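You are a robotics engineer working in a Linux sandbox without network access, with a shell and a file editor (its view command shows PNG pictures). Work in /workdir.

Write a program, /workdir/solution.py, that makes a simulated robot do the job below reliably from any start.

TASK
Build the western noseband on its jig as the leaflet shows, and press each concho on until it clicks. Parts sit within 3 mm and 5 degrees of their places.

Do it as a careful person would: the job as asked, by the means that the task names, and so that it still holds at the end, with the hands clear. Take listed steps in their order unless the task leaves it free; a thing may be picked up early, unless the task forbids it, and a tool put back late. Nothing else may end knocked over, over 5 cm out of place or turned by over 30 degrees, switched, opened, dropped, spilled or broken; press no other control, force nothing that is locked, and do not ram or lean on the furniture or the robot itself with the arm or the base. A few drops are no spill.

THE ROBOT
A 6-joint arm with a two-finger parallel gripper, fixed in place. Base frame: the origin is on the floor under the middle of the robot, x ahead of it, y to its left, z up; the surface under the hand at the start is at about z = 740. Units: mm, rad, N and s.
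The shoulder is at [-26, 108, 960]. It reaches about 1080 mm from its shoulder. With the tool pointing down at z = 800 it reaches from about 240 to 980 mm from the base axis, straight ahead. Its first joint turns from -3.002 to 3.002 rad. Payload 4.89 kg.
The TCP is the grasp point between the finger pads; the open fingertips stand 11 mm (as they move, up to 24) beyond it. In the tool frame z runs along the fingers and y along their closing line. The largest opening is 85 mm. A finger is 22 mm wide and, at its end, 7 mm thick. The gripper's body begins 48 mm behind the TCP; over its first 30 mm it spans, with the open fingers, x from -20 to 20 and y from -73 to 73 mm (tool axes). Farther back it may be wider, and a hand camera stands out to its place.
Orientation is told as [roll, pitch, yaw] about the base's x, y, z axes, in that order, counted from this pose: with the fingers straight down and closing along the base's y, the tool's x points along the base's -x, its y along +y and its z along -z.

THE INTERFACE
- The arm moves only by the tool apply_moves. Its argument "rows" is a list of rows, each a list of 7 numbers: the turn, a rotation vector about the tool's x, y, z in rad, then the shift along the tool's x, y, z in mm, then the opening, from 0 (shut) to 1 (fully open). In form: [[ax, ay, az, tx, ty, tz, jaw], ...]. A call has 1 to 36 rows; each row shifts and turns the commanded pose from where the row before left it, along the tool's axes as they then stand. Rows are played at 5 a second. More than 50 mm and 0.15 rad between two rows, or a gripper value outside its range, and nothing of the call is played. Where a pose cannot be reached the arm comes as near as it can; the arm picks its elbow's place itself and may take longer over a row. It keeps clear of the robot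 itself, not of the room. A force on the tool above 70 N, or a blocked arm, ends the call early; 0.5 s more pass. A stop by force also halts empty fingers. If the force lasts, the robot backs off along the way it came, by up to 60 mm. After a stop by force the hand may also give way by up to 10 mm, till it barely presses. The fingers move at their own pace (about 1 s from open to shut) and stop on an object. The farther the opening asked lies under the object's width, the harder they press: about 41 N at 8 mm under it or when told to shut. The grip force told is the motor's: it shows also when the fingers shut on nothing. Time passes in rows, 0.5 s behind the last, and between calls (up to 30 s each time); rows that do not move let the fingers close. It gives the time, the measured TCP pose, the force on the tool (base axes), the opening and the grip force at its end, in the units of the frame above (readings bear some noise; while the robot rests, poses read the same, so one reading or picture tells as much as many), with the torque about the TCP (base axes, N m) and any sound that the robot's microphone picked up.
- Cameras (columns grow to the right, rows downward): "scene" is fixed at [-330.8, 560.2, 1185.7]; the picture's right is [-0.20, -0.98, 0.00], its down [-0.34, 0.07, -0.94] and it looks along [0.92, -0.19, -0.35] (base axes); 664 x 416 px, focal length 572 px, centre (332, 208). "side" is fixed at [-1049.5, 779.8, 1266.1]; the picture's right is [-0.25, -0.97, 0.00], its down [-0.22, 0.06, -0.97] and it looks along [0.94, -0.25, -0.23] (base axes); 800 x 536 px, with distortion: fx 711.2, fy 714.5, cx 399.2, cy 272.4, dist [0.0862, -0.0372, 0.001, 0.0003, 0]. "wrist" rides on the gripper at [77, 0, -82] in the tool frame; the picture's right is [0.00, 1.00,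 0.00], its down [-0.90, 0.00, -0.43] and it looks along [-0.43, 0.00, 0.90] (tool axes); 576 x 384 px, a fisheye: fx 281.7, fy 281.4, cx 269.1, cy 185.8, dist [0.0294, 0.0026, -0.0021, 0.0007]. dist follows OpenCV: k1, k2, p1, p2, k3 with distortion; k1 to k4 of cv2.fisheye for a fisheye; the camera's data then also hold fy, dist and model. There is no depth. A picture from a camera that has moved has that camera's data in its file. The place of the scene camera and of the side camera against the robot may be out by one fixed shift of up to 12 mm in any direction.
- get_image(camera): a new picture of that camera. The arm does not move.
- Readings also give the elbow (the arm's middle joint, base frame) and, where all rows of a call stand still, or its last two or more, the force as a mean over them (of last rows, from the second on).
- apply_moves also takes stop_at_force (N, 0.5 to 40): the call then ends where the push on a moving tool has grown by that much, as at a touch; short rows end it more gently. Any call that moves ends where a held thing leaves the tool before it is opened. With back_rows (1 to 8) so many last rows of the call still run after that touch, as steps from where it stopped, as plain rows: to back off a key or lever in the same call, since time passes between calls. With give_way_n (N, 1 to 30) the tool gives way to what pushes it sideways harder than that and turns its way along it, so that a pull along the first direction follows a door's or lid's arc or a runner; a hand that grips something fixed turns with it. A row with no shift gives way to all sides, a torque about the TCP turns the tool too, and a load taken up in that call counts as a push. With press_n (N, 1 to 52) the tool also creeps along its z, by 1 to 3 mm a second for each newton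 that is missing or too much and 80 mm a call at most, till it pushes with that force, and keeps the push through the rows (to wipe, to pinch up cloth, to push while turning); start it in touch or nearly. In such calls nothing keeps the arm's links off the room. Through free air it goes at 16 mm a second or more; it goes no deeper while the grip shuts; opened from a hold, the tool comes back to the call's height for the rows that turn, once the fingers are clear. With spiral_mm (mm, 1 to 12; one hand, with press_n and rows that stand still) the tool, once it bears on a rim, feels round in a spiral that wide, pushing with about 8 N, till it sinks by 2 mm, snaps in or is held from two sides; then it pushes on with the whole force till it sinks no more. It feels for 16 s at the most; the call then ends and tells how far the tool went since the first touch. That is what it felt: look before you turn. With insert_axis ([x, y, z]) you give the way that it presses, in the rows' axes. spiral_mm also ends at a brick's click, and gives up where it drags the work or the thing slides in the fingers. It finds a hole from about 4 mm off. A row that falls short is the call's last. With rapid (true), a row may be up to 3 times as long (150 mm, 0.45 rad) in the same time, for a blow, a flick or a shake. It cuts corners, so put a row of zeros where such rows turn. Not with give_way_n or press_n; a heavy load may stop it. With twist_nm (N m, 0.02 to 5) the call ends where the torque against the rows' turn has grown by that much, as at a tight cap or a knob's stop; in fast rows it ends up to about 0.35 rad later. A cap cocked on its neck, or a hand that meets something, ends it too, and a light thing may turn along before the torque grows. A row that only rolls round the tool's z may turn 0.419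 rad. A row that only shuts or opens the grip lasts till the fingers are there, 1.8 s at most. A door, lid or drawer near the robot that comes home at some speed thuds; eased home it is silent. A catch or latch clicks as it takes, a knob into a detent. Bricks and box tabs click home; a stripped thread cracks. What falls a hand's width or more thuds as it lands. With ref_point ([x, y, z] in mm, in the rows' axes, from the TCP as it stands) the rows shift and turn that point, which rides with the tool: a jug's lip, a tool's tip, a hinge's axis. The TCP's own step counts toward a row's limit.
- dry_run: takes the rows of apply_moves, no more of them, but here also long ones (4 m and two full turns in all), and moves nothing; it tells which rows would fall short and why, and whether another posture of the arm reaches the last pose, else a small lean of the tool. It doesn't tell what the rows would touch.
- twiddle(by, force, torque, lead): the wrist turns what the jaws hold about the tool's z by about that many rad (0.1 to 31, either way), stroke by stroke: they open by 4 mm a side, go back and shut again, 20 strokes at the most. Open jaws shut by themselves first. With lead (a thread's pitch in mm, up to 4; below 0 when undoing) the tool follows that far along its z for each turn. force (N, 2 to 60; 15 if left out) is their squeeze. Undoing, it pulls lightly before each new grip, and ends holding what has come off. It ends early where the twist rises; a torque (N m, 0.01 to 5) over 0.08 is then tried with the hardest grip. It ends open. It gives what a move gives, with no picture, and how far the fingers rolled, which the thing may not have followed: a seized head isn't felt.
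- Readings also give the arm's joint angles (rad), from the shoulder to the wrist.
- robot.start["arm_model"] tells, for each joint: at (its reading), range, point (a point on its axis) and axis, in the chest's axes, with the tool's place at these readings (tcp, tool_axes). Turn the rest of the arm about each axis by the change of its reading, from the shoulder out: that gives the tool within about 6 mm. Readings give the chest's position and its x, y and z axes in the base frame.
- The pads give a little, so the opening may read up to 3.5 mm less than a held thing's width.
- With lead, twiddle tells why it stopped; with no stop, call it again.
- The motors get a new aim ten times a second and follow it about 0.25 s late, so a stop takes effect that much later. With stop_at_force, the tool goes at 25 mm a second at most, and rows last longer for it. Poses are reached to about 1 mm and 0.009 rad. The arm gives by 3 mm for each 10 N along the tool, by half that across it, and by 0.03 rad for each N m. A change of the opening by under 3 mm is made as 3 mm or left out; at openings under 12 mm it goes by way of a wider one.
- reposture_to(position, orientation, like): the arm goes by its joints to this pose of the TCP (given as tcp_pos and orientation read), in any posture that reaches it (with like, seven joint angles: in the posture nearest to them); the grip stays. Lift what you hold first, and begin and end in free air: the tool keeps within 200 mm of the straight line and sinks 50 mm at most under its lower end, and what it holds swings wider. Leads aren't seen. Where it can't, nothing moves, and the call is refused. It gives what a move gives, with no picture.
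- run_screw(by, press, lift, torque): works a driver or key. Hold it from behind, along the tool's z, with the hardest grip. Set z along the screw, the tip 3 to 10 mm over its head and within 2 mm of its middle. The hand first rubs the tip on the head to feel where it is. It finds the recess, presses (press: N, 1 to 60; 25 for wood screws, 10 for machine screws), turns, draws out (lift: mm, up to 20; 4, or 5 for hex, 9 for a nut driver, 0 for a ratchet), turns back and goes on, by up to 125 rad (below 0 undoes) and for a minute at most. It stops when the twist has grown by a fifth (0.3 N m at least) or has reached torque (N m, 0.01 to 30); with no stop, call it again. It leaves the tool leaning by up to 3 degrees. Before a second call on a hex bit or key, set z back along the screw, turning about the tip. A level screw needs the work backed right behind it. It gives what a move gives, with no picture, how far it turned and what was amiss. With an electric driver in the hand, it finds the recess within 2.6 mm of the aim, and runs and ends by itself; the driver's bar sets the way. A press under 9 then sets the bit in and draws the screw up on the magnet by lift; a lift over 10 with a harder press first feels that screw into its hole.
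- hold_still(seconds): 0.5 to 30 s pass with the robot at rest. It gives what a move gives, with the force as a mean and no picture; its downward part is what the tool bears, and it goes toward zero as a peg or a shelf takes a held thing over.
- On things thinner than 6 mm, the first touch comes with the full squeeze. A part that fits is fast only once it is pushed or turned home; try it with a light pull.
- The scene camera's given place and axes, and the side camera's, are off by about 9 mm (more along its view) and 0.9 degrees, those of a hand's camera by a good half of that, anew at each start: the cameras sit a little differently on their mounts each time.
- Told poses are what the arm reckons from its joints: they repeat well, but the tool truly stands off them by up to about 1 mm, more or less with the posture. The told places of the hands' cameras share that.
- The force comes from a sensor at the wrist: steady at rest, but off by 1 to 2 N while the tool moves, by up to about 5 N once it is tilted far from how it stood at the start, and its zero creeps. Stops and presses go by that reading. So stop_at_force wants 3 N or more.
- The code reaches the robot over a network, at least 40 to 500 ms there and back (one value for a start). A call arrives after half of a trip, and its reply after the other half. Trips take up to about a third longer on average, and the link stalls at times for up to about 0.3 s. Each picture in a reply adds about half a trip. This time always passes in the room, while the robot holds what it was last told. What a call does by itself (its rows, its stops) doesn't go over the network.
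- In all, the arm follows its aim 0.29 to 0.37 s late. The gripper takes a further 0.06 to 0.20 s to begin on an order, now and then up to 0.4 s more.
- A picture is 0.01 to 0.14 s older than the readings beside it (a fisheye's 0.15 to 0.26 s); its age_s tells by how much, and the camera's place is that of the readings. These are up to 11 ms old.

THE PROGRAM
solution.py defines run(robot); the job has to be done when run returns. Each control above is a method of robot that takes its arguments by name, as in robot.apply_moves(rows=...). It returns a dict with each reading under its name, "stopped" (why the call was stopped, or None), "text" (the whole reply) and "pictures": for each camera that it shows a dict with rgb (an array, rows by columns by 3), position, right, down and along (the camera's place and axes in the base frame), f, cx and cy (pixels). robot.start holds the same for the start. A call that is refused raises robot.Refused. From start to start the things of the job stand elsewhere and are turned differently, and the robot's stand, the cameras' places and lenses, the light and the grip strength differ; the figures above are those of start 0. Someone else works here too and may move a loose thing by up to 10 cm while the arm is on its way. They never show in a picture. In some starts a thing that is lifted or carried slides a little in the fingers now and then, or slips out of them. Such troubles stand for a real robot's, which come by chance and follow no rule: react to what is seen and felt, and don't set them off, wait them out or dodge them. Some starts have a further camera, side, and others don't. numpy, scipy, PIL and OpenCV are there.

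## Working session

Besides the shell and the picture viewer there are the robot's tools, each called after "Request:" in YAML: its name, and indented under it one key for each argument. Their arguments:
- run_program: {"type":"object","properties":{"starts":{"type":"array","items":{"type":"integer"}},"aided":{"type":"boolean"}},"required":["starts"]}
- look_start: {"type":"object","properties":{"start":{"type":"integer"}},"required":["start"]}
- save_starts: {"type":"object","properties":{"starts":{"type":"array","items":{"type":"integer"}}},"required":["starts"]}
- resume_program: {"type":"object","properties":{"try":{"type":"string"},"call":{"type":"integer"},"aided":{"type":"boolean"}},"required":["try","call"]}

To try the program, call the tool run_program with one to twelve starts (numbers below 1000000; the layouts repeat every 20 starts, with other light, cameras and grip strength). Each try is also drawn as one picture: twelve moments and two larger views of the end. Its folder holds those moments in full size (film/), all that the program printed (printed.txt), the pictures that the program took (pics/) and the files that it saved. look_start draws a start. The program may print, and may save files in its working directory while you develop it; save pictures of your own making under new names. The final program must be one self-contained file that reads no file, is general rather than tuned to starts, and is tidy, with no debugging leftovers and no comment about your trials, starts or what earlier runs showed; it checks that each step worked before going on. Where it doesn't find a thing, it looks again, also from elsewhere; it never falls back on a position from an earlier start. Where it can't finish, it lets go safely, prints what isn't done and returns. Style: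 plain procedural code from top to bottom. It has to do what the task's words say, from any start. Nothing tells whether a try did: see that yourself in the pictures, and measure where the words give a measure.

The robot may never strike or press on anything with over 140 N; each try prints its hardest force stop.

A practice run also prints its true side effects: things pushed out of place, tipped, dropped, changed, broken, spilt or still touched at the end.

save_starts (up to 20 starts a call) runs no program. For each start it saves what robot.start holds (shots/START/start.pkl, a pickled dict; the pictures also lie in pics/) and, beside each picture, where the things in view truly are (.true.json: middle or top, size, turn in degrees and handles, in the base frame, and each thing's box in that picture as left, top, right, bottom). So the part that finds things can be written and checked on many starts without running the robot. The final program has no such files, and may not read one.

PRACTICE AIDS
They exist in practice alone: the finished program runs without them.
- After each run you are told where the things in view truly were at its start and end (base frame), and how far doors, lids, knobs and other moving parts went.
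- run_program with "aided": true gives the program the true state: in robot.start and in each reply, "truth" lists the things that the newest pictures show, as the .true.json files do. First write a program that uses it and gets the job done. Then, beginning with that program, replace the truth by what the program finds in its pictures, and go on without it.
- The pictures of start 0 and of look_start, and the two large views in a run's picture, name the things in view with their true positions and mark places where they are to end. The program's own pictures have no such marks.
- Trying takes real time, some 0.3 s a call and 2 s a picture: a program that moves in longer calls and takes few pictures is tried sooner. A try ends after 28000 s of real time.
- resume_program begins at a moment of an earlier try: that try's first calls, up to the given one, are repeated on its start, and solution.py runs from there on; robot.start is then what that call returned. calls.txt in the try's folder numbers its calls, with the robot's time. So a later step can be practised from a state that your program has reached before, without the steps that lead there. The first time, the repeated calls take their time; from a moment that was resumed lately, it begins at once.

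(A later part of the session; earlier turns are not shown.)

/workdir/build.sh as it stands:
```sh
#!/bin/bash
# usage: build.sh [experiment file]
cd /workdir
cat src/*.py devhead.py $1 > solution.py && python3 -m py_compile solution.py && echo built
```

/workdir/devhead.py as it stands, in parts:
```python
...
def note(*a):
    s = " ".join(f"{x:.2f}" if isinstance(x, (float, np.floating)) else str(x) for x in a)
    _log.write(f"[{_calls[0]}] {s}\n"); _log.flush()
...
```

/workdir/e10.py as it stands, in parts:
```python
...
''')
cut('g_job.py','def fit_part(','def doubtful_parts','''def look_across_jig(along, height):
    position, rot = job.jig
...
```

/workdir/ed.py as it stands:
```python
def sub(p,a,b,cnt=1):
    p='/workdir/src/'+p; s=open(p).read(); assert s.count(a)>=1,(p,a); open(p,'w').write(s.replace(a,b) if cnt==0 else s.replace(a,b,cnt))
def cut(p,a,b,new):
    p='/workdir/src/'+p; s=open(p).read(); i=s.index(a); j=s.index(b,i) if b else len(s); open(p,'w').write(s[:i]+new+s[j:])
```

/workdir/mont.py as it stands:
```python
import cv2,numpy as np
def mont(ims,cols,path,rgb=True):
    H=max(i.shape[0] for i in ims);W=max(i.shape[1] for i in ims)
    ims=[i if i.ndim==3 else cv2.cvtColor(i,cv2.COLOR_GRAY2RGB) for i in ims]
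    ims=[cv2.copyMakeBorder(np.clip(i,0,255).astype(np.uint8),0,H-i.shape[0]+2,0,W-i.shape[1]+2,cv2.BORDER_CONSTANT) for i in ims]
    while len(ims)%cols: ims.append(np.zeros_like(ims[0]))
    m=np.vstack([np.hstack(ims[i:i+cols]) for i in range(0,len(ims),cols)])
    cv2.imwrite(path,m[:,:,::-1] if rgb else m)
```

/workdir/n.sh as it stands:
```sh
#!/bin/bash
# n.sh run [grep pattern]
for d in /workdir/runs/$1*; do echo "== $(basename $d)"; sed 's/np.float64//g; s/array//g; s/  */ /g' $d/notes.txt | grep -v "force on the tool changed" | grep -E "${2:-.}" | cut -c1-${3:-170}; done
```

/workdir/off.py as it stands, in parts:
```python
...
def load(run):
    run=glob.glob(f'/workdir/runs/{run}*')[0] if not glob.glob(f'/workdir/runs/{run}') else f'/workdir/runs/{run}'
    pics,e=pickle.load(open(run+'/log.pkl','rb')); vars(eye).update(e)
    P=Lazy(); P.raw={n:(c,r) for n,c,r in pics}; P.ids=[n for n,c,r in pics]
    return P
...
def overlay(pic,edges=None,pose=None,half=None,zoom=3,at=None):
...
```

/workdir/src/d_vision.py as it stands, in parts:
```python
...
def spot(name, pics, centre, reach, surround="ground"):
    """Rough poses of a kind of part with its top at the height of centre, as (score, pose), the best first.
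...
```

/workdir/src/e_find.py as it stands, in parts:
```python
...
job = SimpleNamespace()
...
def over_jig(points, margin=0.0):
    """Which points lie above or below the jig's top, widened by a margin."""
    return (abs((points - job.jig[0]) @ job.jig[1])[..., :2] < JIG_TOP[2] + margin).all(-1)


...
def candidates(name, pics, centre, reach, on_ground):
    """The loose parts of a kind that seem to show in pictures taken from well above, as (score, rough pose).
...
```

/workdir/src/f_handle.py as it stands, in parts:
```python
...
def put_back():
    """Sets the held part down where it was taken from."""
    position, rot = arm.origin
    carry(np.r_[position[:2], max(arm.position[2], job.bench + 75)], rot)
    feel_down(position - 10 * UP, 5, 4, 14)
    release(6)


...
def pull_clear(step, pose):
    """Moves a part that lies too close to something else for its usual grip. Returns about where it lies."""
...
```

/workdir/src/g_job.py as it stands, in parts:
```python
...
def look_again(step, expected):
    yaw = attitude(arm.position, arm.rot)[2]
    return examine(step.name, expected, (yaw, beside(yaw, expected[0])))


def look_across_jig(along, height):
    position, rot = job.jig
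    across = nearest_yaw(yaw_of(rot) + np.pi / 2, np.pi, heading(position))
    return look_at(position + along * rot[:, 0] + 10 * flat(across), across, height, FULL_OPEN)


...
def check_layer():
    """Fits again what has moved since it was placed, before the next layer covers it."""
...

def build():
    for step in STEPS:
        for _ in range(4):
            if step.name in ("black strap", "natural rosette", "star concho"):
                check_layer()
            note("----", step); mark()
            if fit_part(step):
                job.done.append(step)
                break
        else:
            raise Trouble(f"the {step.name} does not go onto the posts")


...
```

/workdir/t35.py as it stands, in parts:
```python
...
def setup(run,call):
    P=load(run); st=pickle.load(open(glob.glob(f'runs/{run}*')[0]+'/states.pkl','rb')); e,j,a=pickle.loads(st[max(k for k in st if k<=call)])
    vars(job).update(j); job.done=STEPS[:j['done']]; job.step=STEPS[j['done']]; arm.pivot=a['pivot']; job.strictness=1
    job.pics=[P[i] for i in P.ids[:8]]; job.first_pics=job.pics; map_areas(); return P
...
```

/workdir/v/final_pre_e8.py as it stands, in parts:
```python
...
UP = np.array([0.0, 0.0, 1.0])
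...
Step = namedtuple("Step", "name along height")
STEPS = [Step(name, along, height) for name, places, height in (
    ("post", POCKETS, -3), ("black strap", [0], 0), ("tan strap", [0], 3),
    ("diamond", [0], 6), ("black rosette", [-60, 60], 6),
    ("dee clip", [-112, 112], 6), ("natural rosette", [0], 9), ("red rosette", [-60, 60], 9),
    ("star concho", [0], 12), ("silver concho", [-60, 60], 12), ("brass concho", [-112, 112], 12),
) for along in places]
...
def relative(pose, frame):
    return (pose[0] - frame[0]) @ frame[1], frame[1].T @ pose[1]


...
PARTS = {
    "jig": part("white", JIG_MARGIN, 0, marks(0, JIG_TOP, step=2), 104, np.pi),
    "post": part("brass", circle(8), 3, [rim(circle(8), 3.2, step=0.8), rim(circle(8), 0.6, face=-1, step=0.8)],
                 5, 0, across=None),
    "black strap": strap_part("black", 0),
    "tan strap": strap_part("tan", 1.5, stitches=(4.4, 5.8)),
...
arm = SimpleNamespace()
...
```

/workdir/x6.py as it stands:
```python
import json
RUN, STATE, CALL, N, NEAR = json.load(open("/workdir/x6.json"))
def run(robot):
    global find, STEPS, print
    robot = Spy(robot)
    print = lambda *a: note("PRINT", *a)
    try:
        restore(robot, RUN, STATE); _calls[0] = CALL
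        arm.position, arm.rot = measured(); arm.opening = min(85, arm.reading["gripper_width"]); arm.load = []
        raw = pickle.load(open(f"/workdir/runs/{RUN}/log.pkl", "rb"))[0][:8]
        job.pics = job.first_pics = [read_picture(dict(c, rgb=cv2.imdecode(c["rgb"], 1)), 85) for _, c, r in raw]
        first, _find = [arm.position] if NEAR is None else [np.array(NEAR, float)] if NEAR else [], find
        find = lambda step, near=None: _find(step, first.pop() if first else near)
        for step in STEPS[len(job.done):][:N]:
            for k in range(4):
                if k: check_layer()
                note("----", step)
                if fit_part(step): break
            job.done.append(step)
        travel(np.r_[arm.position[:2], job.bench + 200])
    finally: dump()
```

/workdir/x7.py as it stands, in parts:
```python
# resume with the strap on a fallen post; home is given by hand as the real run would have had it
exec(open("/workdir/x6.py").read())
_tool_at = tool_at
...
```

Request:
run_program:
  starts: [114,115,116,117,118,119,128]

```text
start 114: the program ran to its end; ended at 1208 s after 654 calls; force stops 0; side effects: none; picture: runs/037_start114/film.png
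truly, at the start (base frame, mm): noseband jig middle [569.0, 456.0, 750.0], turned -45.0 degrees; rivet post middle [202.0, 694.0, 759.0], turned 152.0 degrees; rivet post middle [185.0, 619.0, 759.0], turned -9.0 degrees; rivet post middle [284.0, 598.0, 759.0], turned -106.0 degrees; rivet post middle [213.0, 538.0, 750.0], turned -33.0 degrees; rivet post middle [327.0, 513.0, 759.0], turned -157.0 degrees; black backing strap middle [412.0, 730.0, 760.0], turned -45.0 degrees; tan stitched strap middle [859.0, 266.0, 760.0], turned -47.0 degrees; turquoise diamond middle [795.0, 208.0, 759.0], turned -47.0 degrees; black rosette middle [286.0, 735.0, 759.0], turned -45.0 degrees; black rosette middle [729.0, 280.0, 759.0], turned -47.0 degrees; red rosette middle [351.0, 670.0, 759.0], turned -45.0 degrees; red rosette middle [862.0, 135.0, 759.0], turned -47.0 degrees; natural rosette middle [416.0, 605.0, 759.0], turned -45.0 degrees; dee clip middle [260.0, 651.0, 761.0], turned -45.0 degrees; dee clip middle [337.0, 573.0, 761.0], turned -45.0 degrees
truly, at the end (base frame, mm): noseband jig middle [569.0, 456.0, 750.0], turned -45.0 degrees; rivet post middle [528.0, 499.0, 767.0], turned 123.0 degrees; rivet post middle [491.0, 536.0, 767.0], turned -34.0 degrees; rivet post middle [612.0, 414.0, 767.0], turned -138.0 degrees; rivet post middle [570.0, 456.0, 767.0], turned -67.0 degrees; rivet post middle [649.0, 378.0, 767.0], turned 170.0 degrees; black backing strap middle [570.0, 457.0, 762.0], turned -45.0 degrees; tan stitched strap middle [570.0, 456.0, 765.0], turned -45.0 degrees; turquoise diamond middle [570.0, 456.0, 768.0], turned 135.0 degrees; black rosette middle [612.0, 415.0, 768.0], turned -147.0 degrees; black rosette middle [528.0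, 498.0, 768.0], turned 52.0 degrees; red rosette middle [528.0, 498.0, 771.0], turned 36.0 degrees; red rosette middle [612.0, 415.0, 771.0], turned -83.0 degrees; natural rosette middle [570.0, 457.0, 771.0], turned -144.0 degrees; dee clip middle [480.0, 547.0, 770.0], turned 135.0 degrees; dee clip middle [660.0, 367.0, 770.0], turned -45.0 degrees
silver concho: the part slipped out of the fingers
brass concho: the part slipped out of the fingers
The noseband is complete.

start 115: the program ran to its end; ended at 990 s after 578 calls; force stops 0; side effects: none; picture: runs/037_start115/film.png
truly, at the start (base frame, mm): noseband jig middle [564.0, 404.0, 750.0], turned -135.0 degrees; rivet post middle [153.0, 711.0, 759.0], turned 115.0 degrees; rivet post middle [95.0, 659.0, 752.0], turned -43.0 degrees; rivet post middle [245.0, 566.0, 759.0], turned -125.0 degrees; rivet post middle [336.0, 535.0, 759.0], turned 127.0 degrees; rivet post middle [247.0, 629.0, 759.0], turned 26.0 degrees; black backing strap middle [377.0, 766.0, 760.0], turned -45.0 degrees; tan stitched strap middle [806.0, 307.0, 760.0], turned -45.0 degrees; turquoise diamond middle [746.0, 246.0, 759.0], turned -45.0 degrees; black rosette middle [251.0, 770.0, 759.0], turned -45.0 degrees; black rosette middle [676.0, 315.0, 759.0], turned -45.0 degrees; red rosette middle [316.0, 705.0, 759.0], turned -45.0 degrees; red rosette middle [815.0, 177.0, 759.0], turned -45.0 degrees; natural rosette middle [381.0, 640.0, 759.0], turned -45.0 degrees; dee clip middle [224.0, 686.0, 761.0], turned -45.0 degrees; dee clip middle [302.0, 609.0, 761.0], turned -45.0 degrees
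truly, at the end (base frame, mm): noseband jig middle [564.0, 404.0, 750.0], turned -135.0 degrees; rivet post middle [607.0, 446.0, 767.0], turned 72.0 degrees; rivet post middle [644.0, 483.0, 767.0], turned -145.0 degrees; rivet post middle [521.0, 362.0, 767.0], turned -157.0 degrees; rivet post middle [484.0, 325.0, 767.0], turned 102.0 degrees; rivet post middle [564.0, 404.0, 767.0], turned -10.0 degrees; black backing strap middle [564.0, 405.0, 762.0], turned 45.0 degrees; tan stitched strap middle [564.0, 404.0, 765.0], turned 45.0 degrees; turquoise diamond middle [565.0, 404.0, 768.0], turned 45.0 degrees; black rosette middle [521.0, 362.0, 768.0], turned -96.0 degrees; black rosette middle [607.0, 446.0, 768.0], turned -36.0 degrees; red rosette middle [607.0, 446.0, 771.0], turned -54.0 degrees; red rosette middle [522.0, 362.0, 771.0], turned 6.0 degrees; natural rosette middle [564.0, 404.0, 771.0], turned -54.0 degrees; dee clip middle [655.0, 493.0, 770.0], turned 45.0 degrees; dee clip middle [473.0, 315.0, 770.0], turned -135.0 degrees
The noseband is complete.

start 116: the program ran to its end; ended at 1020 s after 624 calls; force stops 0; side effects: none; picture: runs/037_start116/film.png
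truly, at the start (base frame, mm): noseband jig middle [675.0, 491.0, 750.0], turned -45.0 degrees; rivet post middle [273.0, 608.0, 745.0], turned -49.0 degrees; rivet post middle [304.0, 714.0, 759.0], turned -111.0 degrees; rivet post middle [417.0, 482.0, 750.0], turned 129.0 degrees; rivet post middle [319.0, 648.0, 759.0], turned -15.0 degrees; rivet post middle [346.0, 598.0, 759.0], turned -55.0 degrees; black backing strap middle [518.0, 766.0, 760.0], turned -45.0 degrees; tan stitched strap middle [950.0, 310.0, 760.0], turned -46.0 degrees; turquoise diamond middle [888.0, 250.0, 759.0], turned -46.0 degrees; black rosette middle [392.0, 770.0, 759.0], turned -45.0 degrees; black rosette middle [820.0, 321.0, 759.0], turned -46.0 degrees; red rosette middle [458.0, 705.0, 759.0], turned -45.0 degrees; red rosette middle [956.0, 179.0, 759.0], turned -46.0 degrees; natural rosette middle [523.0, 640.0, 759.0], turned -45.0 degrees; dee clip middle [366.0, 686.0, 761.0], turned -45.0 degrees; dee clip middle [443.0, 609.0, 761.0], turned -45.0 degrees
truly, at the end (base frame, mm): noseband jig middle [675.0, 491.0, 750.0], turned -45.0 degrees; rivet post middle [633.0, 534.0, 767.0], turned -138.0 degrees; rivet post middle [596.0, 571.0, 767.0], turned -136.0 degrees; rivet post middle [755.0, 412.0, 767.0], turned 104.0 degrees; rivet post middle [676.0, 491.0, 767.0], turned -44.0 degrees; rivet post middle [718.0, 449.0, 767.0], turned -83.0 degrees; black backing strap middle [676.0, 492.0, 762.0], turned -45.0 degrees; tan stitched strap middle [676.0, 492.0, 765.0], turned -45.0 degrees; turquoise diamond middle [676.0, 491.0, 768.0], turned 135.0 degrees; black rosette middle [718.0, 449.0, 768.0], turned -144.0 degrees; black rosette middle [633.0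, 534.0, 768.0], turned -127.0 degrees; red rosette middle [718.0, 449.0, 771.0], turned -165.0 degrees; red rosette middle [633.0, 534.0, 771.0], turned -84.0 degrees; natural rosette middle [676.0, 491.0, 771.0], turned -125.0 degrees; dee clip middle [765.0, 402.0, 770.0], turned -46.0 degrees; dee clip middle [585.0, 582.0, 770.0], turned 134.0 degrees
The noseband is complete.

start 117: the program ran to its end; ended at 1012 s after 568 calls; force stops 0; side effects: none; picture: runs/037_start117/film.png
truly, at the start (base frame, mm): noseband jig middle [499.0, 527.0, 750.0], turned -45.0 degrees; rivet post middle [139.0, 698.0, 759.0], turned 66.0 degrees; rivet post middle [139.0, 642.0, 759.0], turned -121.0 degrees; rivet post middle [89.0, 687.0, 759.0], turned -13.0 degrees; rivet post middle [221.0, 627.0, 759.0], turned 145.0 degrees; rivet post middle [162.0, 593.0, 750.0], turned -29.0 degrees; black backing strap middle [342.0, 801.0, 760.0], turned -45.0 degrees; tan stitched strap middle [779.0, 334.0, 760.0], turned -47.0 degrees; turquoise diamond middle [717.0, 275.0, 759.0], turned -47.0 degrees; black rosette middle [216.0, 805.0, 759.0], turned -45.0 degrees; black rosette middle [650.0, 346.0, 759.0], turned -47.0 degrees; red rosette middle [281.0, 740.0, 759.0], turned -45.0 degrees; red rosette middle [784.0, 203.0, 759.0], turned -47.0 degrees; natural rosette middle [346.0, 675.0, 759.0], turned -45.0 degrees; dee clip middle [189.0, 722.0, 761.0], turned -45.0 degrees; dee clip middle [267.0, 644.0, 761.0], turned -45.0 degrees
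truly, at the end (base frame, mm): noseband jig middle [499.0, 527.0, 750.0], turned -45.0 degrees; rivet post middle [456.0, 570.0, 767.0], turned 42.0 degrees; rivet post middle [498.0, 527.0, 767.0], turned -154.0 degrees; rivet post middle [419.0, 606.0, 767.0], turned -41.0 degrees; rivet post middle [578.0, 447.0, 767.0], turned 108.0 degrees; rivet post middle [541.0, 485.0, 767.0], turned -63.0 degrees; black backing strap middle [499.0, 527.0, 762.0], turned -45.0 degrees; tan stitched strap middle [498.0, 527.0, 765.0], turned -45.0 degrees; turquoise diamond middle [498.0, 528.0, 768.0], turned -46.0 degrees; black rosette middle [541.0, 485.0, 768.0], turned -6.0 degrees; black rosette middle [456.0, 570.0, 768.0], turned 53.0 degrees; red rosette middle [541.0, 485.0, 771.0], turned 36.0 degrees; red rosette middle [456.0, 570.0, 771.0], turned 53.0 degrees; natural rosette middle [499.0, 527.0, 771.0], turned 36.0 degrees; dee clip middle [408.0, 617.0, 770.0], turned 135.0 degrees; dee clip middle [589.0, 437.0, 770.0], turned -44.0 degrees
The noseband is complete.

start 118: the program ran to its end; ended at 1005 s after 519 calls; force stops 0; side effects: none; picture: runs/037_start118/film.png
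truly, at the start (base frame, mm): noseband jig middle [605.0, 421.0, 750.0], turned -45.0 degrees; rivet post middle [167.0, 590.0, 750.0], turned 27.0 degrees; rivet post middle [366.0, 439.0, 759.0], turned 159.0 degrees; rivet post middle [326.0, 532.0, 759.0], turned -122.0 degrees; rivet post middle [216.0, 522.0, 745.0], turned 142.0 degrees; rivet post middle [357.0, 477.0, 759.0], turned 118.0 degrees; black backing strap middle [448.0, 695.0, 760.0], turned -45.0 degrees; tan stitched strap middle [879.0, 264.0, 760.0], turned -45.0 degrees; turquoise diamond middle [818.0, 203.0, 759.0], turned -45.0 degrees; black rosette middle [322.0, 699.0, 759.0], turned -45.0 degrees; black rosette middle [749.0, 272.0, 759.0], turned -45.0 degrees; red rosette middle [387.0, 634.0, 759.0], turned -45.0 degrees; red rosette middle [887.0, 134.0, 759.0], turned -45.0 degrees; natural rosette middle [452.0, 569.0, 759.0], turned -45.0 degrees; dee clip middle [295.0, 616.0, 761.0], turned -45.0 degrees; dee clip middle [373.0, 538.0, 761.0], turned -45.0 degrees
truly, at the end (base frame, mm): noseband jig middle [605.0, 421.0, 750.0], turned -45.0 degrees; rivet post middle [525.0, 500.0, 767.0], turned -10.0 degrees; rivet post middle [684.0, 342.0, 767.0], turned 129.0 degrees; rivet post middle [605.0, 421.0, 767.0], turned -147.0 degrees; rivet post middle [562.0, 463.0, 767.0], turned -3.0 degrees; rivet post middle [647.0, 379.0, 767.0], turned 104.0 degrees; black backing strap middle [604.0, 422.0, 762.0], turned -45.0 degrees; tan stitched strap middle [605.0, 421.0, 767.0], turned -45.0 degrees; turquoise diamond middle [604.0, 422.0, 770.0], turned 135.0 degrees; black rosette middle [647.0, 379.0, 769.0], turned -145.0 degrees; black rosette middle [562.0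, 464.0, 771.0], turned -127.0 degrees; red rosette middle [539.0, 486.0, 765.0], turned -64.0 degrees; red rosette middle [561.0, 464.0, 774.0], turned -84.0 degrees; natural rosette middle [604.0, 421.0, 773.0], turned -144.0 degrees; dee clip middle [513.0, 511.0, 773.0], turned 136.0 degrees; dee clip middle [695.0, 333.0, 770.0], turned -44.0 degrees
black strap: the part slipped out of the fingers
Stopped: no red rosette was found. Not done: red rosette, star concho, silver concho, silver concho, brass concho, brass concho

start 119: the program ran to its end; ended at 1149 s after 588 calls; force stops 0; side effects: none; picture: runs/037_start119/film.png
truly, at the start (base frame, mm): noseband jig middle [605.0, 421.0, 750.0], turned -45.0 degrees; rivet post middle [308.0, 553.0, 759.0], turned -140.0 degrees; rivet post middle [248.0, 547.0, 759.0], turned 41.0 degrees; rivet post middle [179.0, 580.0, 750.0], turned -31.0 degrees; rivet post middle [313.0, 462.0, 759.0], turned -152.0 degrees; rivet post middle [349.0, 443.0, 759.0], turned 161.0 degrees; black backing strap middle [448.0, 695.0, 760.0], turned -45.0 degrees; tan stitched strap middle [881.0, 244.0, 760.0], turned -46.0 degrees; turquoise diamond middle [820.0, 184.0, 759.0], turned -46.0 degrees; black rosette middle [322.0, 699.0, 759.0], turned -45.0 degrees; black rosette middle [751.0, 254.0, 759.0], turned -46.0 degrees; red rosette middle [387.0, 634.0, 759.0], turned -45.0 degrees; red rosette middle [888.0, 113.0, 759.0], turned -46.0 degrees; natural rosette middle [452.0, 569.0, 759.0], turned -45.0 degrees; dee clip middle [295.0, 616.0, 761.0], turned -45.0 degrees; dee clip middle [373.0, 538.0, 761.0], turned -45.0 degrees
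truly, at the end (base frame, mm): noseband jig middle [605.0, 421.0, 750.0], turned -45.0 degrees; rivet post middle [605.0, 421.0, 767.0], turned -114.0 degrees; rivet post middle [563.0, 463.0, 767.0], turned 12.0 degrees; rivet post middle [525.0, 500.0, 767.0], turned -60.0 degrees; rivet post middle [648.0, 378.0, 767.0], turned 180.0 degrees; rivet post middle [684.0, 342.0, 767.0], turned 133.0 degrees; black backing strap middle [605.0, 421.0, 762.0], turned -45.0 degrees; tan stitched strap middle [605.0, 421.0, 765.0], turned -45.0 degrees; turquoise diamond middle [605.0, 420.0, 768.0], turned 134.0 degrees; black rosette middle [647.0, 378.0, 768.0], turned -164.0 degrees; black rosette middle [563.0, 463.0, 768.0], turned -126.0 degrees; red rosette middle [563.0, 464.0, 771.0], turned -145.0 degrees; red rosette middle [648.0, 378.0, 771.0], turned -84.0 degrees; natural rosette middle [606.0, 421.0, 771.0], turned -145.0 degrees; dee clip middle [515.0, 511.0, 770.0], turned 136.0 degrees; dee clip middle [696.0, 332.0, 770.0], turned -44.0 degrees
post: the fingers missed the part
The noseband is complete.

start 128: the program ran to its end; ended at 1265 s after 623 calls; force stops 0; side effects: none; picture: runs/037_start128/film.png
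truly, at the start (base frame, mm): noseband jig middle [661.0, 483.0, 750.0], turned 46.0 degrees; rivet post middle [260.0, 624.0, 745.0], turned -47.0 degrees; rivet post middle [201.0, 691.0, 750.0], turned 57.0 degrees; rivet post middle [285.0, 708.0, 759.0], turned -153.0 degrees; rivet post middle [288.0, 605.0, 750.0], turned 52.0 degrees; rivet post middle [394.0, 541.0, 759.0], turned 23.0 degrees; black backing strap middle [483.0, 801.0, 760.0], turned -45.0 degrees; tan stitched strap middle [917.0, 335.0, 760.0], turned -43.0 degrees; turquoise diamond middle [858.0, 273.0, 759.0], turned -43.0 degrees; black rosette middle [357.0, 805.0, 759.0], turned -45.0 degrees; black rosette middle [787.0, 340.0, 759.0], turned -43.0 degrees; red rosette middle [422.0, 740.0, 759.0], turned -45.0 degrees; red rosette middle [929.0, 205.0, 759.0], turned -43.0 degrees; natural rosette middle [487.0, 675.0, 759.0], turned -45.0 degrees; dee clip middle [330.0, 722.0, 761.0], turned -45.0 degrees; dee clip middle [408.0, 644.0, 761.0], turned -45.0 degrees
truly, at the end (base frame, mm): noseband jig middle [661.0, 483.0, 750.0], turned 46.0 degrees; rivet post middle [662.0, 483.0, 767.0], turned -144.0 degrees; rivet post middle [583.0, 403.0, 767.0], turned 22.0 degrees; rivet post middle [620.0, 440.0, 767.0], turned 172.0 degrees; rivet post middle [704.0, 526.0, 767.0], turned 23.0 degrees; rivet post middle [740.0, 563.0, 767.0], turned 5.0 degrees; black backing strap middle [662.0, 483.0, 762.0], turned -135.0 degrees; tan stitched strap middle [662.0, 483.0, 765.0], turned 45.0 degrees; turquoise diamond middle [662.0, 483.0, 768.0], turned 46.0 degrees; black rosette middle [704.0, 526.0, 768.0], turned -52.0 degrees; black rosette middle [620.0, 440.0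, 768.0], turned -36.0 degrees; red rosette middle [704.0, 526.0, 771.0], turned -53.0 degrees; red rosette middle [619.0, 441.0, 771.0], turned 7.0 degrees; natural rosette middle [662.0, 484.0, 771.0], turned -53.0 degrees; dee clip middle [751.0, 573.0, 770.0], turned 45.0 degrees; dee clip middle [572.0, 393.0, 770.0], turned -134.0 degrees
post: the part slipped out of the fingers
brass concho: the part slipped out of the fingers
The noseband is complete.
```

```bash
cd /workdir && ./n.sh 037_start118 . 165 | sed -n '/name=.tan strap/,$p' | grep -v "\] jig \|candidates" | head -120
```

```text
[237] ---- Step(name='tan strap', along=0, height=3)
[241] examine tan strap (([878.22, 264.42, 760.29]), (135.0), (0.0)) 0.70 1.00
[245] gripped tan strap [877.79 264.39 772.37] o[-0.001, -0.002, -0.791] F[1.0, -0.2, 1.8] w71.2/27.8 [877.93 264.17 771.5 ] None
[252] in hand 0 [-0.24 0.04 -1.2 ] [0. 0.33 0.12] [0.63 0.64 0.64]
[254] felt 7.63 [0.2, -0.3, 0.6]
[254] down [-0.5 0.29 -2.63]
[260] examine tan strap (([604.61, 421.64, 766.37]), (-44.9), (3.1)) 0.62 0.99
[260] seated? [0.73 0.09 2.81] 0.14 3.11
[260] ---- Step(name='diamond', along=0, height=6)
[264] examine diamond (([817.46, 203.06, 758.75]), (135.0), (0.0)) 0.78 1.00
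[269] gripped diamond [817.4 203.61 777.43] o[0.005, -0.007, 1.67] F[0.3, -0.1, 0.6] w44.4/27.7 [817.64 203.41 777.44] None
[273] in hand 0 [ 1.06 0.16 -0.53] [-0.06 -1.17 0.96] [0.79 0.84 0.84]
[278] felt 9.32 [1.2, -0.2, 1.2]
[278] down [ 0.66 0.36 -4.31]
[284] examine diamond (([603.97, 422.42, 769.65]), (134.8), (0.0)) 0.72 1.00
[284] seated? [-0.3 0.24 3.08] -0.19 0.00
[284] ---- Step(name='black rosette', along=-60, height=6)
[288] examine black rosette (([748.51, 273.26, 757.36]), (14.8), (0.0)) 0.80 1.00
[294] gripped black rosette [747.67 273.29 777.93] o[0.0, -0.002, 0.433] F[0.7, 0.1, 0.0] w41.2/27.6 [748.19 273.28 777.76] None
[298] in hand 0 [0.26 0.26 0.21] [-0.03 0.09 0.55] [0.78 0.79 0.79]
[300] felt 9.49 [0.8, 0.3, 1.6]
[300] down [-0.01 0.11 -4.49]
[306] examine black rosette (([561.23, 464.52, 770.06]), (-46.1), (0.0)) 0.72 1.00
[306] seated? [-0.33 -0.25 3.5 ] -1.08 0.00
[306] ---- Step(name='black rosette', along=60, height=6)
[310] examine black rosette (([321.56, 700.16, 757.4 ]), (-4.9), (0.0)) 0.74 1.00
[314] gripped black rosette [321.56 700.18 778.46] o[0.003, 0.0, 1.133] F[0.8, 0.2, 0.6] w41.2/27.7 [321.29 699.98 777.76] None
[318] in hand 2 [-0.43 0.26 0.43] [-0.05 0.22 -8.53] [0.33 0.67 0.77]
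[321] felt 6.67 [1.0, 0.1, 2.0]
[321] down [ 0.11 -0.13 -1.67]
[327] examine black rosette (([645.74, 379.88, 768.3 ]), (-26.0), (0.0)) 0.70 1.00
[327] seated? [-0.55 -0.2 1.73] -0.96 0.00
[327] ---- Step(name='dee clip', along=-112, height=6)
[331] examine dee clip (([283.71, 627.35, 759.16]), (-45.4), (0.0)) 0.63 0.66
[336] gripped dee clip [285.45 626.82 780.22] o[0.002, -0.005, 2.349] F[0.6, 0.2, 0.8] w21.6/28.4 [285.18 626.42 779.5 ] None
[340] in hand 0 [-0.52 0.2 -0.08] [ 0.02 -0.16 -0.79] [0.65 0.65 0.66]
[342] felt 9.35 [0.8, 0.0, 1.7]
[342] down [-0.36 0.04 -4.35]
[348] examine dee clip (([524.48, 501.97, 771.3 ]), (134.9), (0.0)) 0.67 0.99
[348] seated? [ 0.88 -0.19 4.73] -0.05 0.00
[348] ---- Step(name='dee clip', along=112, height=6)
[352] examine dee clip (([361.65, 549.92, 758.82]), (-45.0), (0.0)) 0.71 0.68
[356] gripped dee clip [363.44 547.99 779.87] o[-0.007, 0.005, -0.784] F[1.0, -0.1, 0.4] w22.0/28.0 [363.44 548.43 779.5 ] None
[360] in hand 0 [-0.9 0.22 -0.36] [ 0.03 -0.74 -0.37] [0.68 0.69 0.71]
[365] felt 7.01 [0.9, -0.1, 1.2]
[365] down [-0.26 0.61 -2.02]
[371] examine dee clip (([683.9 , 343.93, 767.49]), (-44.7), (0.0)) 0.69 0.87
[371] seated? [-0.4 1.39 0.93] 0.35 0.00
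[377] check dee clip [0.64] 0.71
[377] seated? [ 1.38 -1.33 1.25] 0.66 0.00
[377] check black rosette [0.78] 1.00
[377] seated? [-0.33 0.97 1.22] -1.30 0.00
[377] check diamond [0.74] 1.00
[377] seated? [-0.48 0.94 1.99] -0.65 0.00
[377] check black rosette [0.79] 1.00
[377] seated? [-0.69 0.78 0.8 ] -0.81 0.00
[377] check dee clip [0.71] 0.77
[377] seated? [-0.63 1.33 0.18] 0.14 0.00
[377] ---- Step(name='natural rosette', along=0, height=9)
[381] examine natural rosette (([454.78, 574.91, 757.58]), (14.3), (0.0)) 0.65 1.00
[386] gripped natural rosette [454.66 575.19 777.9 ] o[0.005, 0.004, 1.124] F[0.3, -0.1, 0.2] w39.2/27.5 [454.75 574.69 778.02] None
[390] in hand 0 [ 0.15 0.29 -0.1 ] [ 0.01 -0.29 -0.73] [0.87 0.87 0.87]
[395] felt 8.98 [0.8, 0.0, 0.8]
[395] down [-0.29 -0.24 -3.99]
[401] examine natural rosette (([603.86, 421.58, 772.61]), (-24.1), (0.0)) 0.84 1.00
[401] seated? [ 0.68 -0.33 3.05] 0.93 0.00
[401] ---- Step(name='red rosette', along=-60, height=9)
[405] examine red rosette (([390.94, 636.26, 757.88]), (14.8), (0.0)) 0.11 0.00
[413] examine red rosette (([887.19, 134.12, 757.42]), (-5.0), (0.0)) 0.82 1.00
[417] gripped red rosette [887.09 134.25 778.17] o[-0.002, 0.0, 0.087] F[0.5, -0.4, 0.6] w33.2/27.6 [886.92 134.27 778.7 ] None
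[421] in hand 0 [0.52 0.27 0.08] [ 0.01 -0.05 -0.49] [0.8 0.82 0.82]
[425] felt 10.18 [0.8, -0.1, 1.4]
[426] felt 10.18 [0.6, 0.0, 1.6]
[426] down [-0.06 0.19 -5.18]
[429] in hand 0 [0.55 0.29 0.05] [ 0.02 -0.1 -0.53] [0.83 0.84 0.84]
[434] felt 10.14 [0.7, 0.6, 2.1]
[435] felt 10.14 [0.6, 0.2, 1.7]
[435] down [ 0.31 -0.26 -5.14]
[440] felt 9.94 [0.7, -0.4, 1.2]
[441] felt 9.94 [0.5, -0.2, 1.4]
[441] down [ 1.08 0.3 -4.94]
[447] examine red rosette (([560.8 , 464.97, 773.69]), (-43.8), (0.0)) 0.71 1.00
[447] seated? [-0.67 -0.09 4.13] 1.34 0.00
[447] ---- Step(name='red rosette', along=60, height=9)
[468] examine red rosette (([561.14, 465.04, 772.88]), (15.1), (0.0)) 0.62 1.00
[489] examine red rosette (([561.07, 465.08, 773.29]), (15.2), (0.0)) 0.65 1.00
[510] examine red rosette (([649.43, 938.29, 765.3 ]), (32.8), (0.0)) 0.00 1.00
[514] examine red rosette (([561.07, 464.91, 773.46]), (15.1), (0.0)) 0.68 1.00
[518] examine red rosette (([623.52, 937.81, 766.25]), (12.6), (11.9)) 0.00 1.00
[519] ! [528.66 780.55 886.68] o[0.0, -0.005, 0.876] F[0.8, 0.3, 0.2] w64.4/0.0 ['out of reach, approached as far as the arm can: row 3 (row 3: joint 3 at its end (1
```

```bash
cd /workdir && ./n.sh 037_start118 . 185 | sed -n '/name=.black strap/,/name=.tan strap/p'; python3 -c "
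from off import *
P=load('037_start118'); ids=[i for i in P.ids if 185<i<262]; print(ids)
mont([overlay(P[i],zoom=.6) for i in ids[-14:-2]],4,'v/a.png')"
```

```text
[193] ---- Step(name='black strap', along=0, height=0)
[193] candidates black strap [(0.91, 449, 692), (0.28, 366, 806)]
[197] examine black strap (([447.17, 695.81, 758.94]), (134.9), (0.0)) 0.80 1.00
[202] gripped black strap [446.98 696.13 770.68] o[0.002, -0.002, 2.356] F[0.0, -0.1, 0.4] w74.0/27.2 [447.18 696. 770.56] None
[205] ! [504.28 533.03 800.38] o[0.005, 0.002, 2.358] F[0.2, 0.2, 0.0] w10.4/1.5 ['stopped in row 8: the held thing left the tool; the commanded pose is now the measured one']
[205] MISHAP the part slipped out of the fingers
[211] candidates black strap [(1.31, 493, 579), (0.44, 379, 662), (0.44, 607, 495)]
[215] examine black strap (([488.34, 582.72, 759.66]), (134.2), (6.4)) 0.79 0.94
[219] gripped black strap [488.84 584.14 771.19] o[-0.101, -0.054, -0.797] F[-0.3, -1.6, 8.4] w74.0/27.9 [488.7 584.07 772.07] None
[226] jig [0. 0.03 0. ] 0.02 [0.86]
[226] in hand 0 [ 0.23 -0.76 -1.02] [0.21 0.2 0.86] [0.75 0.76 0.83]
[229] felt 8.48 [0.2, -0.2, 1.4]
[229] down [-0.26 0.13 -3.48]
[235] examine black strap (([603.98, 422.8 , 760.79]), (-45.3), (0.0)) 0.78 0.94
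[235] seated? [-0.6 0.42 0.23] -0.15 0.00
[237] posts [0. 0. 0. 0. 0.]
[237] ---- Step(name='tan strap', along=0, height=3)
[187, 189, 191, 193, 195, 197, 209, 211, 213, 215, 226, 233, 235, 237, 239, 241, 252, 258, 260]
```

View /workdir/v/a.png

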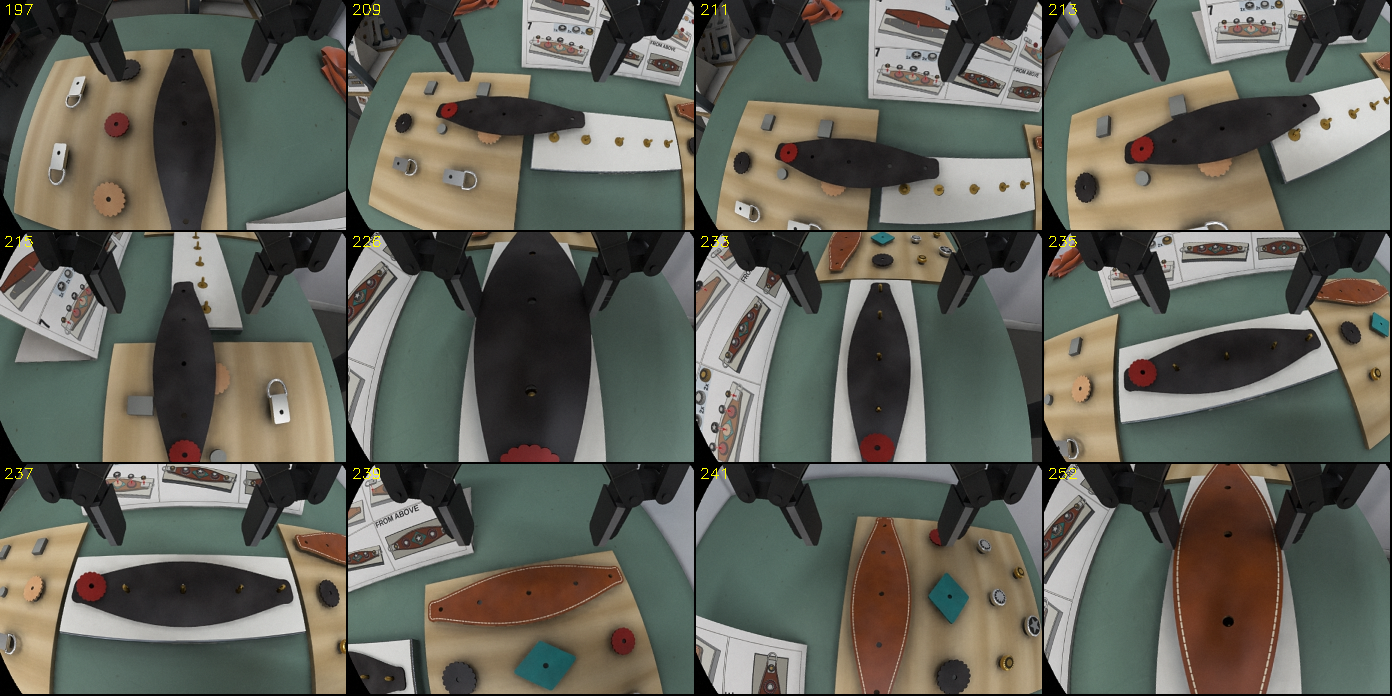

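```bash
cd /workdir && cat > slips.py <<'EOF'
import glob,re,numpy as np
n=0
for f in sorted(glob.glob('runs/0[1-9]*/notes.txt')):
    name=None;g=None
    for l in open(f):
        if '----' in l:
            m=re.search(r"name='(.*?)'",l); name=m and m[1]
        m=re.search(r'gripped .*?\[(.*?)\]',l)
        if m: g=np.array(m[1].split(),float); gc=int(re.match(r'\[(\d+)',l)[1])
        m=re.search(r'\[(\d+)\]\s+! \[(.*?)\].*?row (\d+): the held thing left',l)
        if m and g is not None: p=np.array(m[2].split(),float); print(f.split('/')[1][:12],(name or '')[:11],'+%d'%(int(m[1])-gc),'r'+m[3],round(np.linalg.norm((p-g)[:2])),end=' | ')
EOF
python3 slips.py
```

```text
010_start0  +4 r3 119 | 010_start0  +15 r4 366 | 012_start0 post +2 r1 0 | 014_start0 black strap +3 r7 148 | 014_start0 brass conch +2 r2 0 | 016_start43 tan strap +28 r1 611 | 017_start47 diamond +3 r21 250 | 020_start66 black strap +3 r6 118 | 020_start66 black strap +18 r1 76 | 020_start66 black strap +3 r2 4 | 020_start66 tan strap +3 r5 94 | 021_start74 post +3 r9 172 | 021_start74 post +3 r15 303 | 021_start74 tan strap +3 r1 5 | 021_start75 tan strap +4 r26 295 | 023_start74 post +1 r2 0 | 023_start79 brass conch +3 r5 109 | 024_start82 post +2 r2 1 | 028_start83 tan strap +16 r1 233 | 028_start84 tan strap +3 r8 154 | 029_start84 post +3 r7 138 | 029_start84 dee clip +3 r12 259 | 029_start87 dee clip +296 r1 523 | 029_start87 dee clip +297 r1 519 | 029_start87 dee clip +24 r1 17 | 029_start90 brass conch +3 r10 199 | 029_start90 brass conch +3 r10 193 | 030_start93 silver conc +2 r2 0 | 030_start93 silver conc +15 r1 22 | 030_start93 silver conc +14 r1 9 | 031_start104 black strap +3 r8 150 | 033_start104 post +1 r2 0 | 034_start108 black strap +3 r5 103 | 034_start108 tan strap +31 r1 589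 | 034_start109 star concho +3 r5 100 | 034_start111 post +3 r9 181 | 034_start112 diamond +3 r8 146 | 034_start113 post +3 r9 186 | 037_start114 silver conc +5 r2 376 | 037_start114 brass conch +3 r11 226 | 037_start118 black strap +3 r8 173 | 037_start128 post +2 r1 0 | 037_start128 brass conch +3 r9 163 | 
```

```bash
cd /workdir && cat > t40.py <<'EOF'
from t35 import *
import re,builtins
names=[n for n in PARTS if n not in('jig','post') and 'strap' not in n]
_note=note
import off
def test(run,call,ids,done):
    P=setup(run,call); job.done=STEPS[:done]; job.step=Step('',None,None)
    pics=[P[i] for i in ids]; out=[]; t=time.time()
    for n in names:
        for s,p in candidates(n,pics,job.jig[0],160,False):
            if over_jig(p[0],-8) and s>0.45: out.append((n,round(float(s),2),*relative(p,job.jig)[0][:2].astype(int).tolist()))
    print(run,ids,out,f'{time.time()-t:.0f}s')
off.note=lambda *a:0
test('037_start118',237,(235,237),6)
for d in sorted(glob.glob('runs/037*'))[:6]:
    run=d.split('/')[1]; L_=open(d+'/notes.txt').read(); P=load(run)
    for nm,done in (('black strap',5),('tan strap',6),('diamond',7)):
        c=int(re.search(r"\[(\d+)\] ---- Step\(name='%s'"%nm,L_)[1])
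        ids=[i for i in P.ids if i<=c]
        test(run,c,(ids[-3],ids[-1]) if done==5 else ids[-2:],done)
EOF
python3 t40.py
```

```text
037_start118 (235, 237) [('black rosette', 0.55, 105, -1), ('red rosette', 0.85, -102, 2), ('dee clip', 0.64, -123, 29), ('dee clip', 0.63, -122, -40), ('dee clip', 0.57, 121, -15), ('dee clip', 0.5, 100, 30), ('dee clip', 0.47, -72, 30), ('star concho', 0.59, -122, 27), ('star concho', 0.48, -112, -34), ('star concho', 0.45, 118, -41), ('star concho', 0.45, 120, 26), ('silver concho', 0.47, 114, 26), ('silver concho', 0.45, -125, 31)] 9s
037_start114 (147, 151) [('dee clip', 0.58, -125, -36), ('dee clip', 0.57, 124, -38), ('dee clip', 0.57, 124, 27), ('dee clip', 0.56, -126, 13), ('star concho', 0.46, 124, 28), ('star concho', 0.45, -124, -40), ('star concho', 0.45, 124, -39), ('silver concho', 0.45, -128, -41), ('silver concho', 0.45, -127, 32)] 10s
037_start114 [177, 179] [('black rosette', 0.56, 107, 0), ('black rosette', 0.55, -106, -1), ('dee clip', 0.57, -122, -16), ('dee clip', 0.56, 123, -16), ('dee clip', 0.5, -121, 33), ('dee clip', 0.5, 101, 30), ('star concho', 0.46, 120, 29), ('star concho', 0.46, 120, -40), ('star concho', 0.45, -119, -39), ('star concho', 0.45, -121, 29), ('silver concho', 0.48, 117, 28), ('silver concho', 0.47, -116, 28), ('silver concho', 0.46, 124, -41), ('silver concho', 0.45, -123, -41)] 10s
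037_start114 [213, 215] [('dee clip', 0.74, 90, 33), ('dee clip', 0.71, -95, 33), ('dee clip', 0.64, 60, -41), ('dee clip', 0.63, 120, -37), ('dee clip', 0.63, -62, -38), ('dee clip', 0.56, 40, 37), ('star concho', 0.58, -120, 26), ('star concho', 0.58, 113, 32), ('star concho', 0.52, 60, 36), ('star concho', 0.52, -58, -41), ('silver concho', 0.52, 53, 37)] 10s
037_start115 (174, 178) [('dee clip', 0.58, 125, -38), ('dee clip', 0.58, -125, -16), ('dee clip', 0.5, -101, 28), ('dee clip', 0.46, 99, 29), ('star concho', 0.46, -123, -40)] 11s
037_start115 [205, 207] [('black rosette', 0.56, 106, -2), ('black rosette', 0.55, -107, -2), ('dee clip', 0.58, -121, -17), ('dee clip', 0.57, 124, -39), ('dee clip', 0.54, 124, 19), ('dee clip', 0.5, -97, 30)] 11s
037_start115 [230, 232] [('dee clip', 0.69, 95, 34), ('dee clip', 0.66, -90, 29), ('dee clip', 0.65, 123, -39), ('dee clip', 0.65, 65, -39), ('dee clip', 0.64, -120, -38), ('dee clip', 0.63, -62, -41), ('star concho', 0.58, 121, 25), ('star concho', 0.53, 62, -40), ('star concho', 0.52, 122, -37), ('star concho', 0.52, -55, 37), ('silver concho', 0.52, -53, 38)] 9s
037_start116 (179, 183) [('dee clip', 0.58, -125, -14), ('dee clip', 0.57, 125, -17), ('dee clip', 0.52, 124, 33), ('dee clip', 0.5, -124, 35), ('star concho', 0.46, 124, -39), ('silver concho', 0.46, -127, 30)] 10s
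037_start116 [210, 212] [('black rosette', 0.56, 106, -2), ('black rosette', 0.55, -106, -1), ('dee clip', 0.58, -120, -18), ('dee clip', 0.56, 122, -17), ('dee clip', 0.5, -107, 30), ('dee clip', 0.5, 102, 29), ('star concho', 0.46, -110, -36), ('star concho', 0.46, 113, 26), ('silver concho', 0.49, -114, 26)] 10s
037_start116 [243, 245] [('dee clip', 0.72, -94, 34), ('dee clip', 0.67, 90, 31), ('dee clip', 0.65, -61, -39), ('dee clip', 0.64, -122, -38), ('dee clip', 0.63, 58, -41), ('dee clip', 0.63, 120, -39), ('star concho', 0.56, -119, 26), ('star concho', 0.53, -58, -41), ('star concho', 0.52, 56, 35), ('star concho', 0.51, 108, -30), ('star concho', 0.51, -90, 34), ('silver concho', 0.53, 54, 37)] 10s
037_start117 (157, 161) [('dee clip', 0.58, -125, -38), ('dee clip', 0.57, 126, 28), ('dee clip', 0.57, 125, -39), ('dee clip', 0.56, -126, 11), ('star concho', 0.46, 125, 27), ('star concho', 0.45, -125, -41), ('star concho', 0.45, 125, -40), ('star concho', 0.45, -125, 28), ('silver concho', 0.45, 127, 30)] 10s
037_start117 [186, 188] [('black rosette', 0.57, 107, -1), ('black rosette', 0.56, -106, -3), ('dee clip', 0.58, -123, -39), ('dee clip', 0.55, 123, -15), ('dee clip', 0.55, -123, 18), ('dee clip', 0.5, 103, 30), ('star concho', 0.49, -110, -36), ('star concho', 0.47, -111, 26), ('star concho', 0.46, 121, -40), ('star concho', 0.45, 122, 29), ('silver concho', 0.49, -115, 27), ('silver concho', 0.46, 116, 27), ('silver concho', 0.46, 114, -6)] 12s
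037_start117 [213, 215] [('dee clip', 0.67, -93, 33), ('dee clip', 0.64, 117, 33), ('dee clip', 0.64, -61, -39), ('dee clip', 0.62, 121, -38), ('dee clip', 0.61, -123, -38), ('dee clip', 0.6, 67, 34), ('dee clip', 0.55, -43, 37), ('star concho', 0.54, -59, -41), ('star concho', 0.51, 53, 35), ('star concho', 0.51, -125, 25), ('star concho', 0.5, 110, -30), ('star concho', 0.49, -124, -37), ('silver concho', 0.53, 49, 37), ('silver concho', 0.51, -127, -41)] 10s
037_start118 (189, 193) [('dee clip', 0.58, -125, -17), ('dee clip', 0.57, 125, -14), ('dee clip', 0.53, -124, 33), ('dee clip', 0.5, 124, 35), ('star concho', 0.46, -125, 27), ('star concho', 0.45, 124, 27), ('star concho', 0.45, -124, -42), ('silver concho', 0.45, -127, 30)] 11s
037_start118 [235, 237] [('black rosette', 0.55, 105, -1), ('red rosette', 0.85, -102, 2), ('dee clip', 0.64, -123, 29), ('dee clip', 0.63, -122, -40), ('dee clip', 0.57, 121, -15), ('dee clip', 0.5, 100, 30), ('dee clip', 0.47, -72, 30), ('star concho', 0.59, -122, 27), ('star concho', 0.48, -112, -34), ('star concho', 0.45, 118, -41), ('star concho', 0.45, 120, 26), ('silver concho', 0.47, 114, 26), ('silver concho', 0.45, -125, 31)] 9s
037_start118 [258, 260] [('dee clip', 0.76, -95, 33), ('dee clip', 0.65, -57, -40), ('dee clip', 0.65, 90, 31), ('dee clip', 0.64, -123, -38), ('dee clip', 0.63, 121, -39), ('dee clip', 0.55, 40, 37), ('star concho', 0.59, -123, 26), ('star concho', 0.53, -55, -41), ('star concho', 0.5, -123, -38), ('star concho', 0.5, 49, 37), ('silver concho', 0.55, 50, 37)] 9s
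037_start119 (171, 175) [('dee clip', 0.58, -125, -38), ('dee clip', 0.58, 126, -14), ('dee clip', 0.56, -127, 27), ('dee clip', 0.5, 124, 35)] 9s
037_start119 [202, 204] [('black rosette', 0.56, 107, -3), ('black rosette', 0.55, -106, -2), ('dee clip', 0.57, -122, -16), ('dee clip', 0.56, 123, -15), ('dee clip', 0.5, 103, 30), ('dee clip', 0.5, -102, 30), ('star concho', 0.46, 115, 25), ('star concho', 0.46, -120, -40), ('silver concho', 0.49, 114, 25)] 9s
037_start119 [227, 229] [('dee clip', 0.71, -95, 33), ('dee clip', 0.65, -57, -40), ('dee clip', 0.64, 91, 30), ('dee clip', 0.63, -124, -38), ('dee clip', 0.62, 120, -39), ('dee clip', 0.58, 41, 36), ('star concho', 0.58, -125, 25), ('star concho', 0.52, -58, -41), ('star concho', 0.52, 53, 37), ('star concho', 0.5, -124, -38), ('silver concho', 0.52, 48, 38), ('silver concho', 0.52, -126, -41)] 9s
```

```bash
cd /workdir && cat > e13.py <<'EOF'
from ed import *
sub('g_job.py','''def build(''','''def clear_jig():
    """Takes off the jig any small piece of leather that a falling strap has flung there."""
    light = {step.name: step for step in STEPS if "rosette" in step.name or step.name == "diamond"}.values()
    for attempt in range(4):
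        pic = look_across_jig(0, 130)
        hits = [(score, step, rough) for step in light for surround in ("other", "anything")
                for score, rough in spot(step.name, [pic], job.jig[0] + 7 * UP, 150, surround) if over_jig(rough[0], -8)]
        score, step, rough = max(hits, key=lambda hit: hit[0], default=(0, None, None))
        note("stray?", score, step)
        if score < 0.62:
            return
        job.step, job.blocked, job.spot = step, 3 * attempt, None
        pose = look_again(step, rough)
        if pose is None:
            return
        try:
            pull_clear(step, pose)
        except Mishap as mishap:
            print(f"{step.name}: {mishap}")
            arm.lost = None
            if arm.load:
                put_back()


def build(''')
sub('g_job.py','''        for _ in range(4):
            if step.name in ("black strap", "natural rosette", "star concho"):
''','''        for _ in range(4):
            if step.name in ("black strap", "tan strap", "diamond"):
                clear_jig()
            if step.name in ("black strap", "natural rosette", "star concho"):
''')
EOF
python3 e13.py
python3 - <<'EOF'
s=open('/workdir/x6.py').read()
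s=s.replace('''                if k: check_layer()
''','''                if step.name in ("black strap", "tan strap", "diamond") and (k or NEAR == []): clear_jig()
                if k: check_layer()
''')
open('/workdir/x6.py','w').write(s)
EOF
echo '["037_start118", 237, 237, 9, []]' > x6.json; ./build.sh x6.py
```

```text
built
```

Request:
resume_program:
  try: "037_start118"
  call: 237

```text
start 118: the program crashed; ended at 1719 s after 740 calls; force stops 0; side effects: none; picture: runs/038_start118/film.png
truly, at the start (base frame, mm): noseband jig middle [605.0, 421.0, 750.0], turned -45.0 degrees; rivet post middle [167.0, 590.0, 750.0], turned 27.0 degrees; rivet post middle [366.0, 439.0, 759.0], turned 159.0 degrees; rivet post middle [326.0, 532.0, 759.0], turned -122.0 degrees; rivet post middle [216.0, 522.0, 745.0], turned 142.0 degrees; rivet post middle [357.0, 477.0, 759.0], turned 118.0 degrees; black backing strap middle [448.0, 695.0, 760.0], turned -45.0 degrees; tan stitched strap middle [879.0, 264.0, 760.0], turned -45.0 degrees; turquoise diamond middle [818.0, 203.0, 759.0], turned -45.0 degrees; black rosette middle [322.0, 699.0, 759.0], turned -45.0 degrees; black rosette middle [749.0, 272.0, 759.0], turned -45.0 degrees; red rosette middle [387.0, 634.0, 759.0], turned -45.0 degrees; red rosette middle [887.0, 134.0, 759.0], turned -45.0 degrees; natural rosette middle [452.0, 569.0, 759.0], turned -45.0 degrees; dee clip middle [295.0, 616.0, 761.0], turned -45.0 degrees; dee clip middle [373.0, 538.0, 761.0], turned -45.0 degrees
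truly, at the end (base frame, mm): noseband jig middle [605.0, 418.0, 750.0], turned -44.0 degrees; rivet post middle [475.0, 371.0, 750.0], turned 10.0 degrees; rivet post middle [698.0, 329.0, 764.0], turned 9.0 degrees; rivet post middle [606.0, 418.0, 767.0], turned -145.0 degrees; rivet post middle [563.0, 459.0, 767.0], turned 12.0 degrees; rivet post middle [649.0, 376.0, 767.0], turned 102.0 degrees; black backing strap middle [576.0, 326.0, 754.0], turned -24.0 degrees; tan stitched strap middle [607.0, 418.0, 768.0], turned -44.0 degrees; turquoise diamond middle [606.0, 418.0, 771.0], turned -45.0 degrees; black rosette middle [322.0, 699.0, 759.0], turned -45.0 degrees; black rosette middle [749.0, 272.0, 759.0], turned -45.0 degrees; red rosette middle [482.0, 374.0, 766.0], turned -123.0 degrees; red rosette middle [887.0, 134.0, 759.0], turned -45.0 degrees; natural rosette middle [455.0, 574.0, 759.0], turned -45.0 degrees; dee clip middle [295.0, 616.0, 761.0], turned -45.0 degrees; dee clip middle [373.0, 538.0, 761.0], turned -45.0 degrees
Traceback (most recent call last):
  File "solution.py", line 1566, in run
    if fit_part(step): break
       ~~~~~~~~^^^^^^
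  File "solution.py", line 1418, in fit_part
    raise Trouble(f"the {step.name} could not be fitted")
<run_path>.Trouble: the diamond could not be fitted
```

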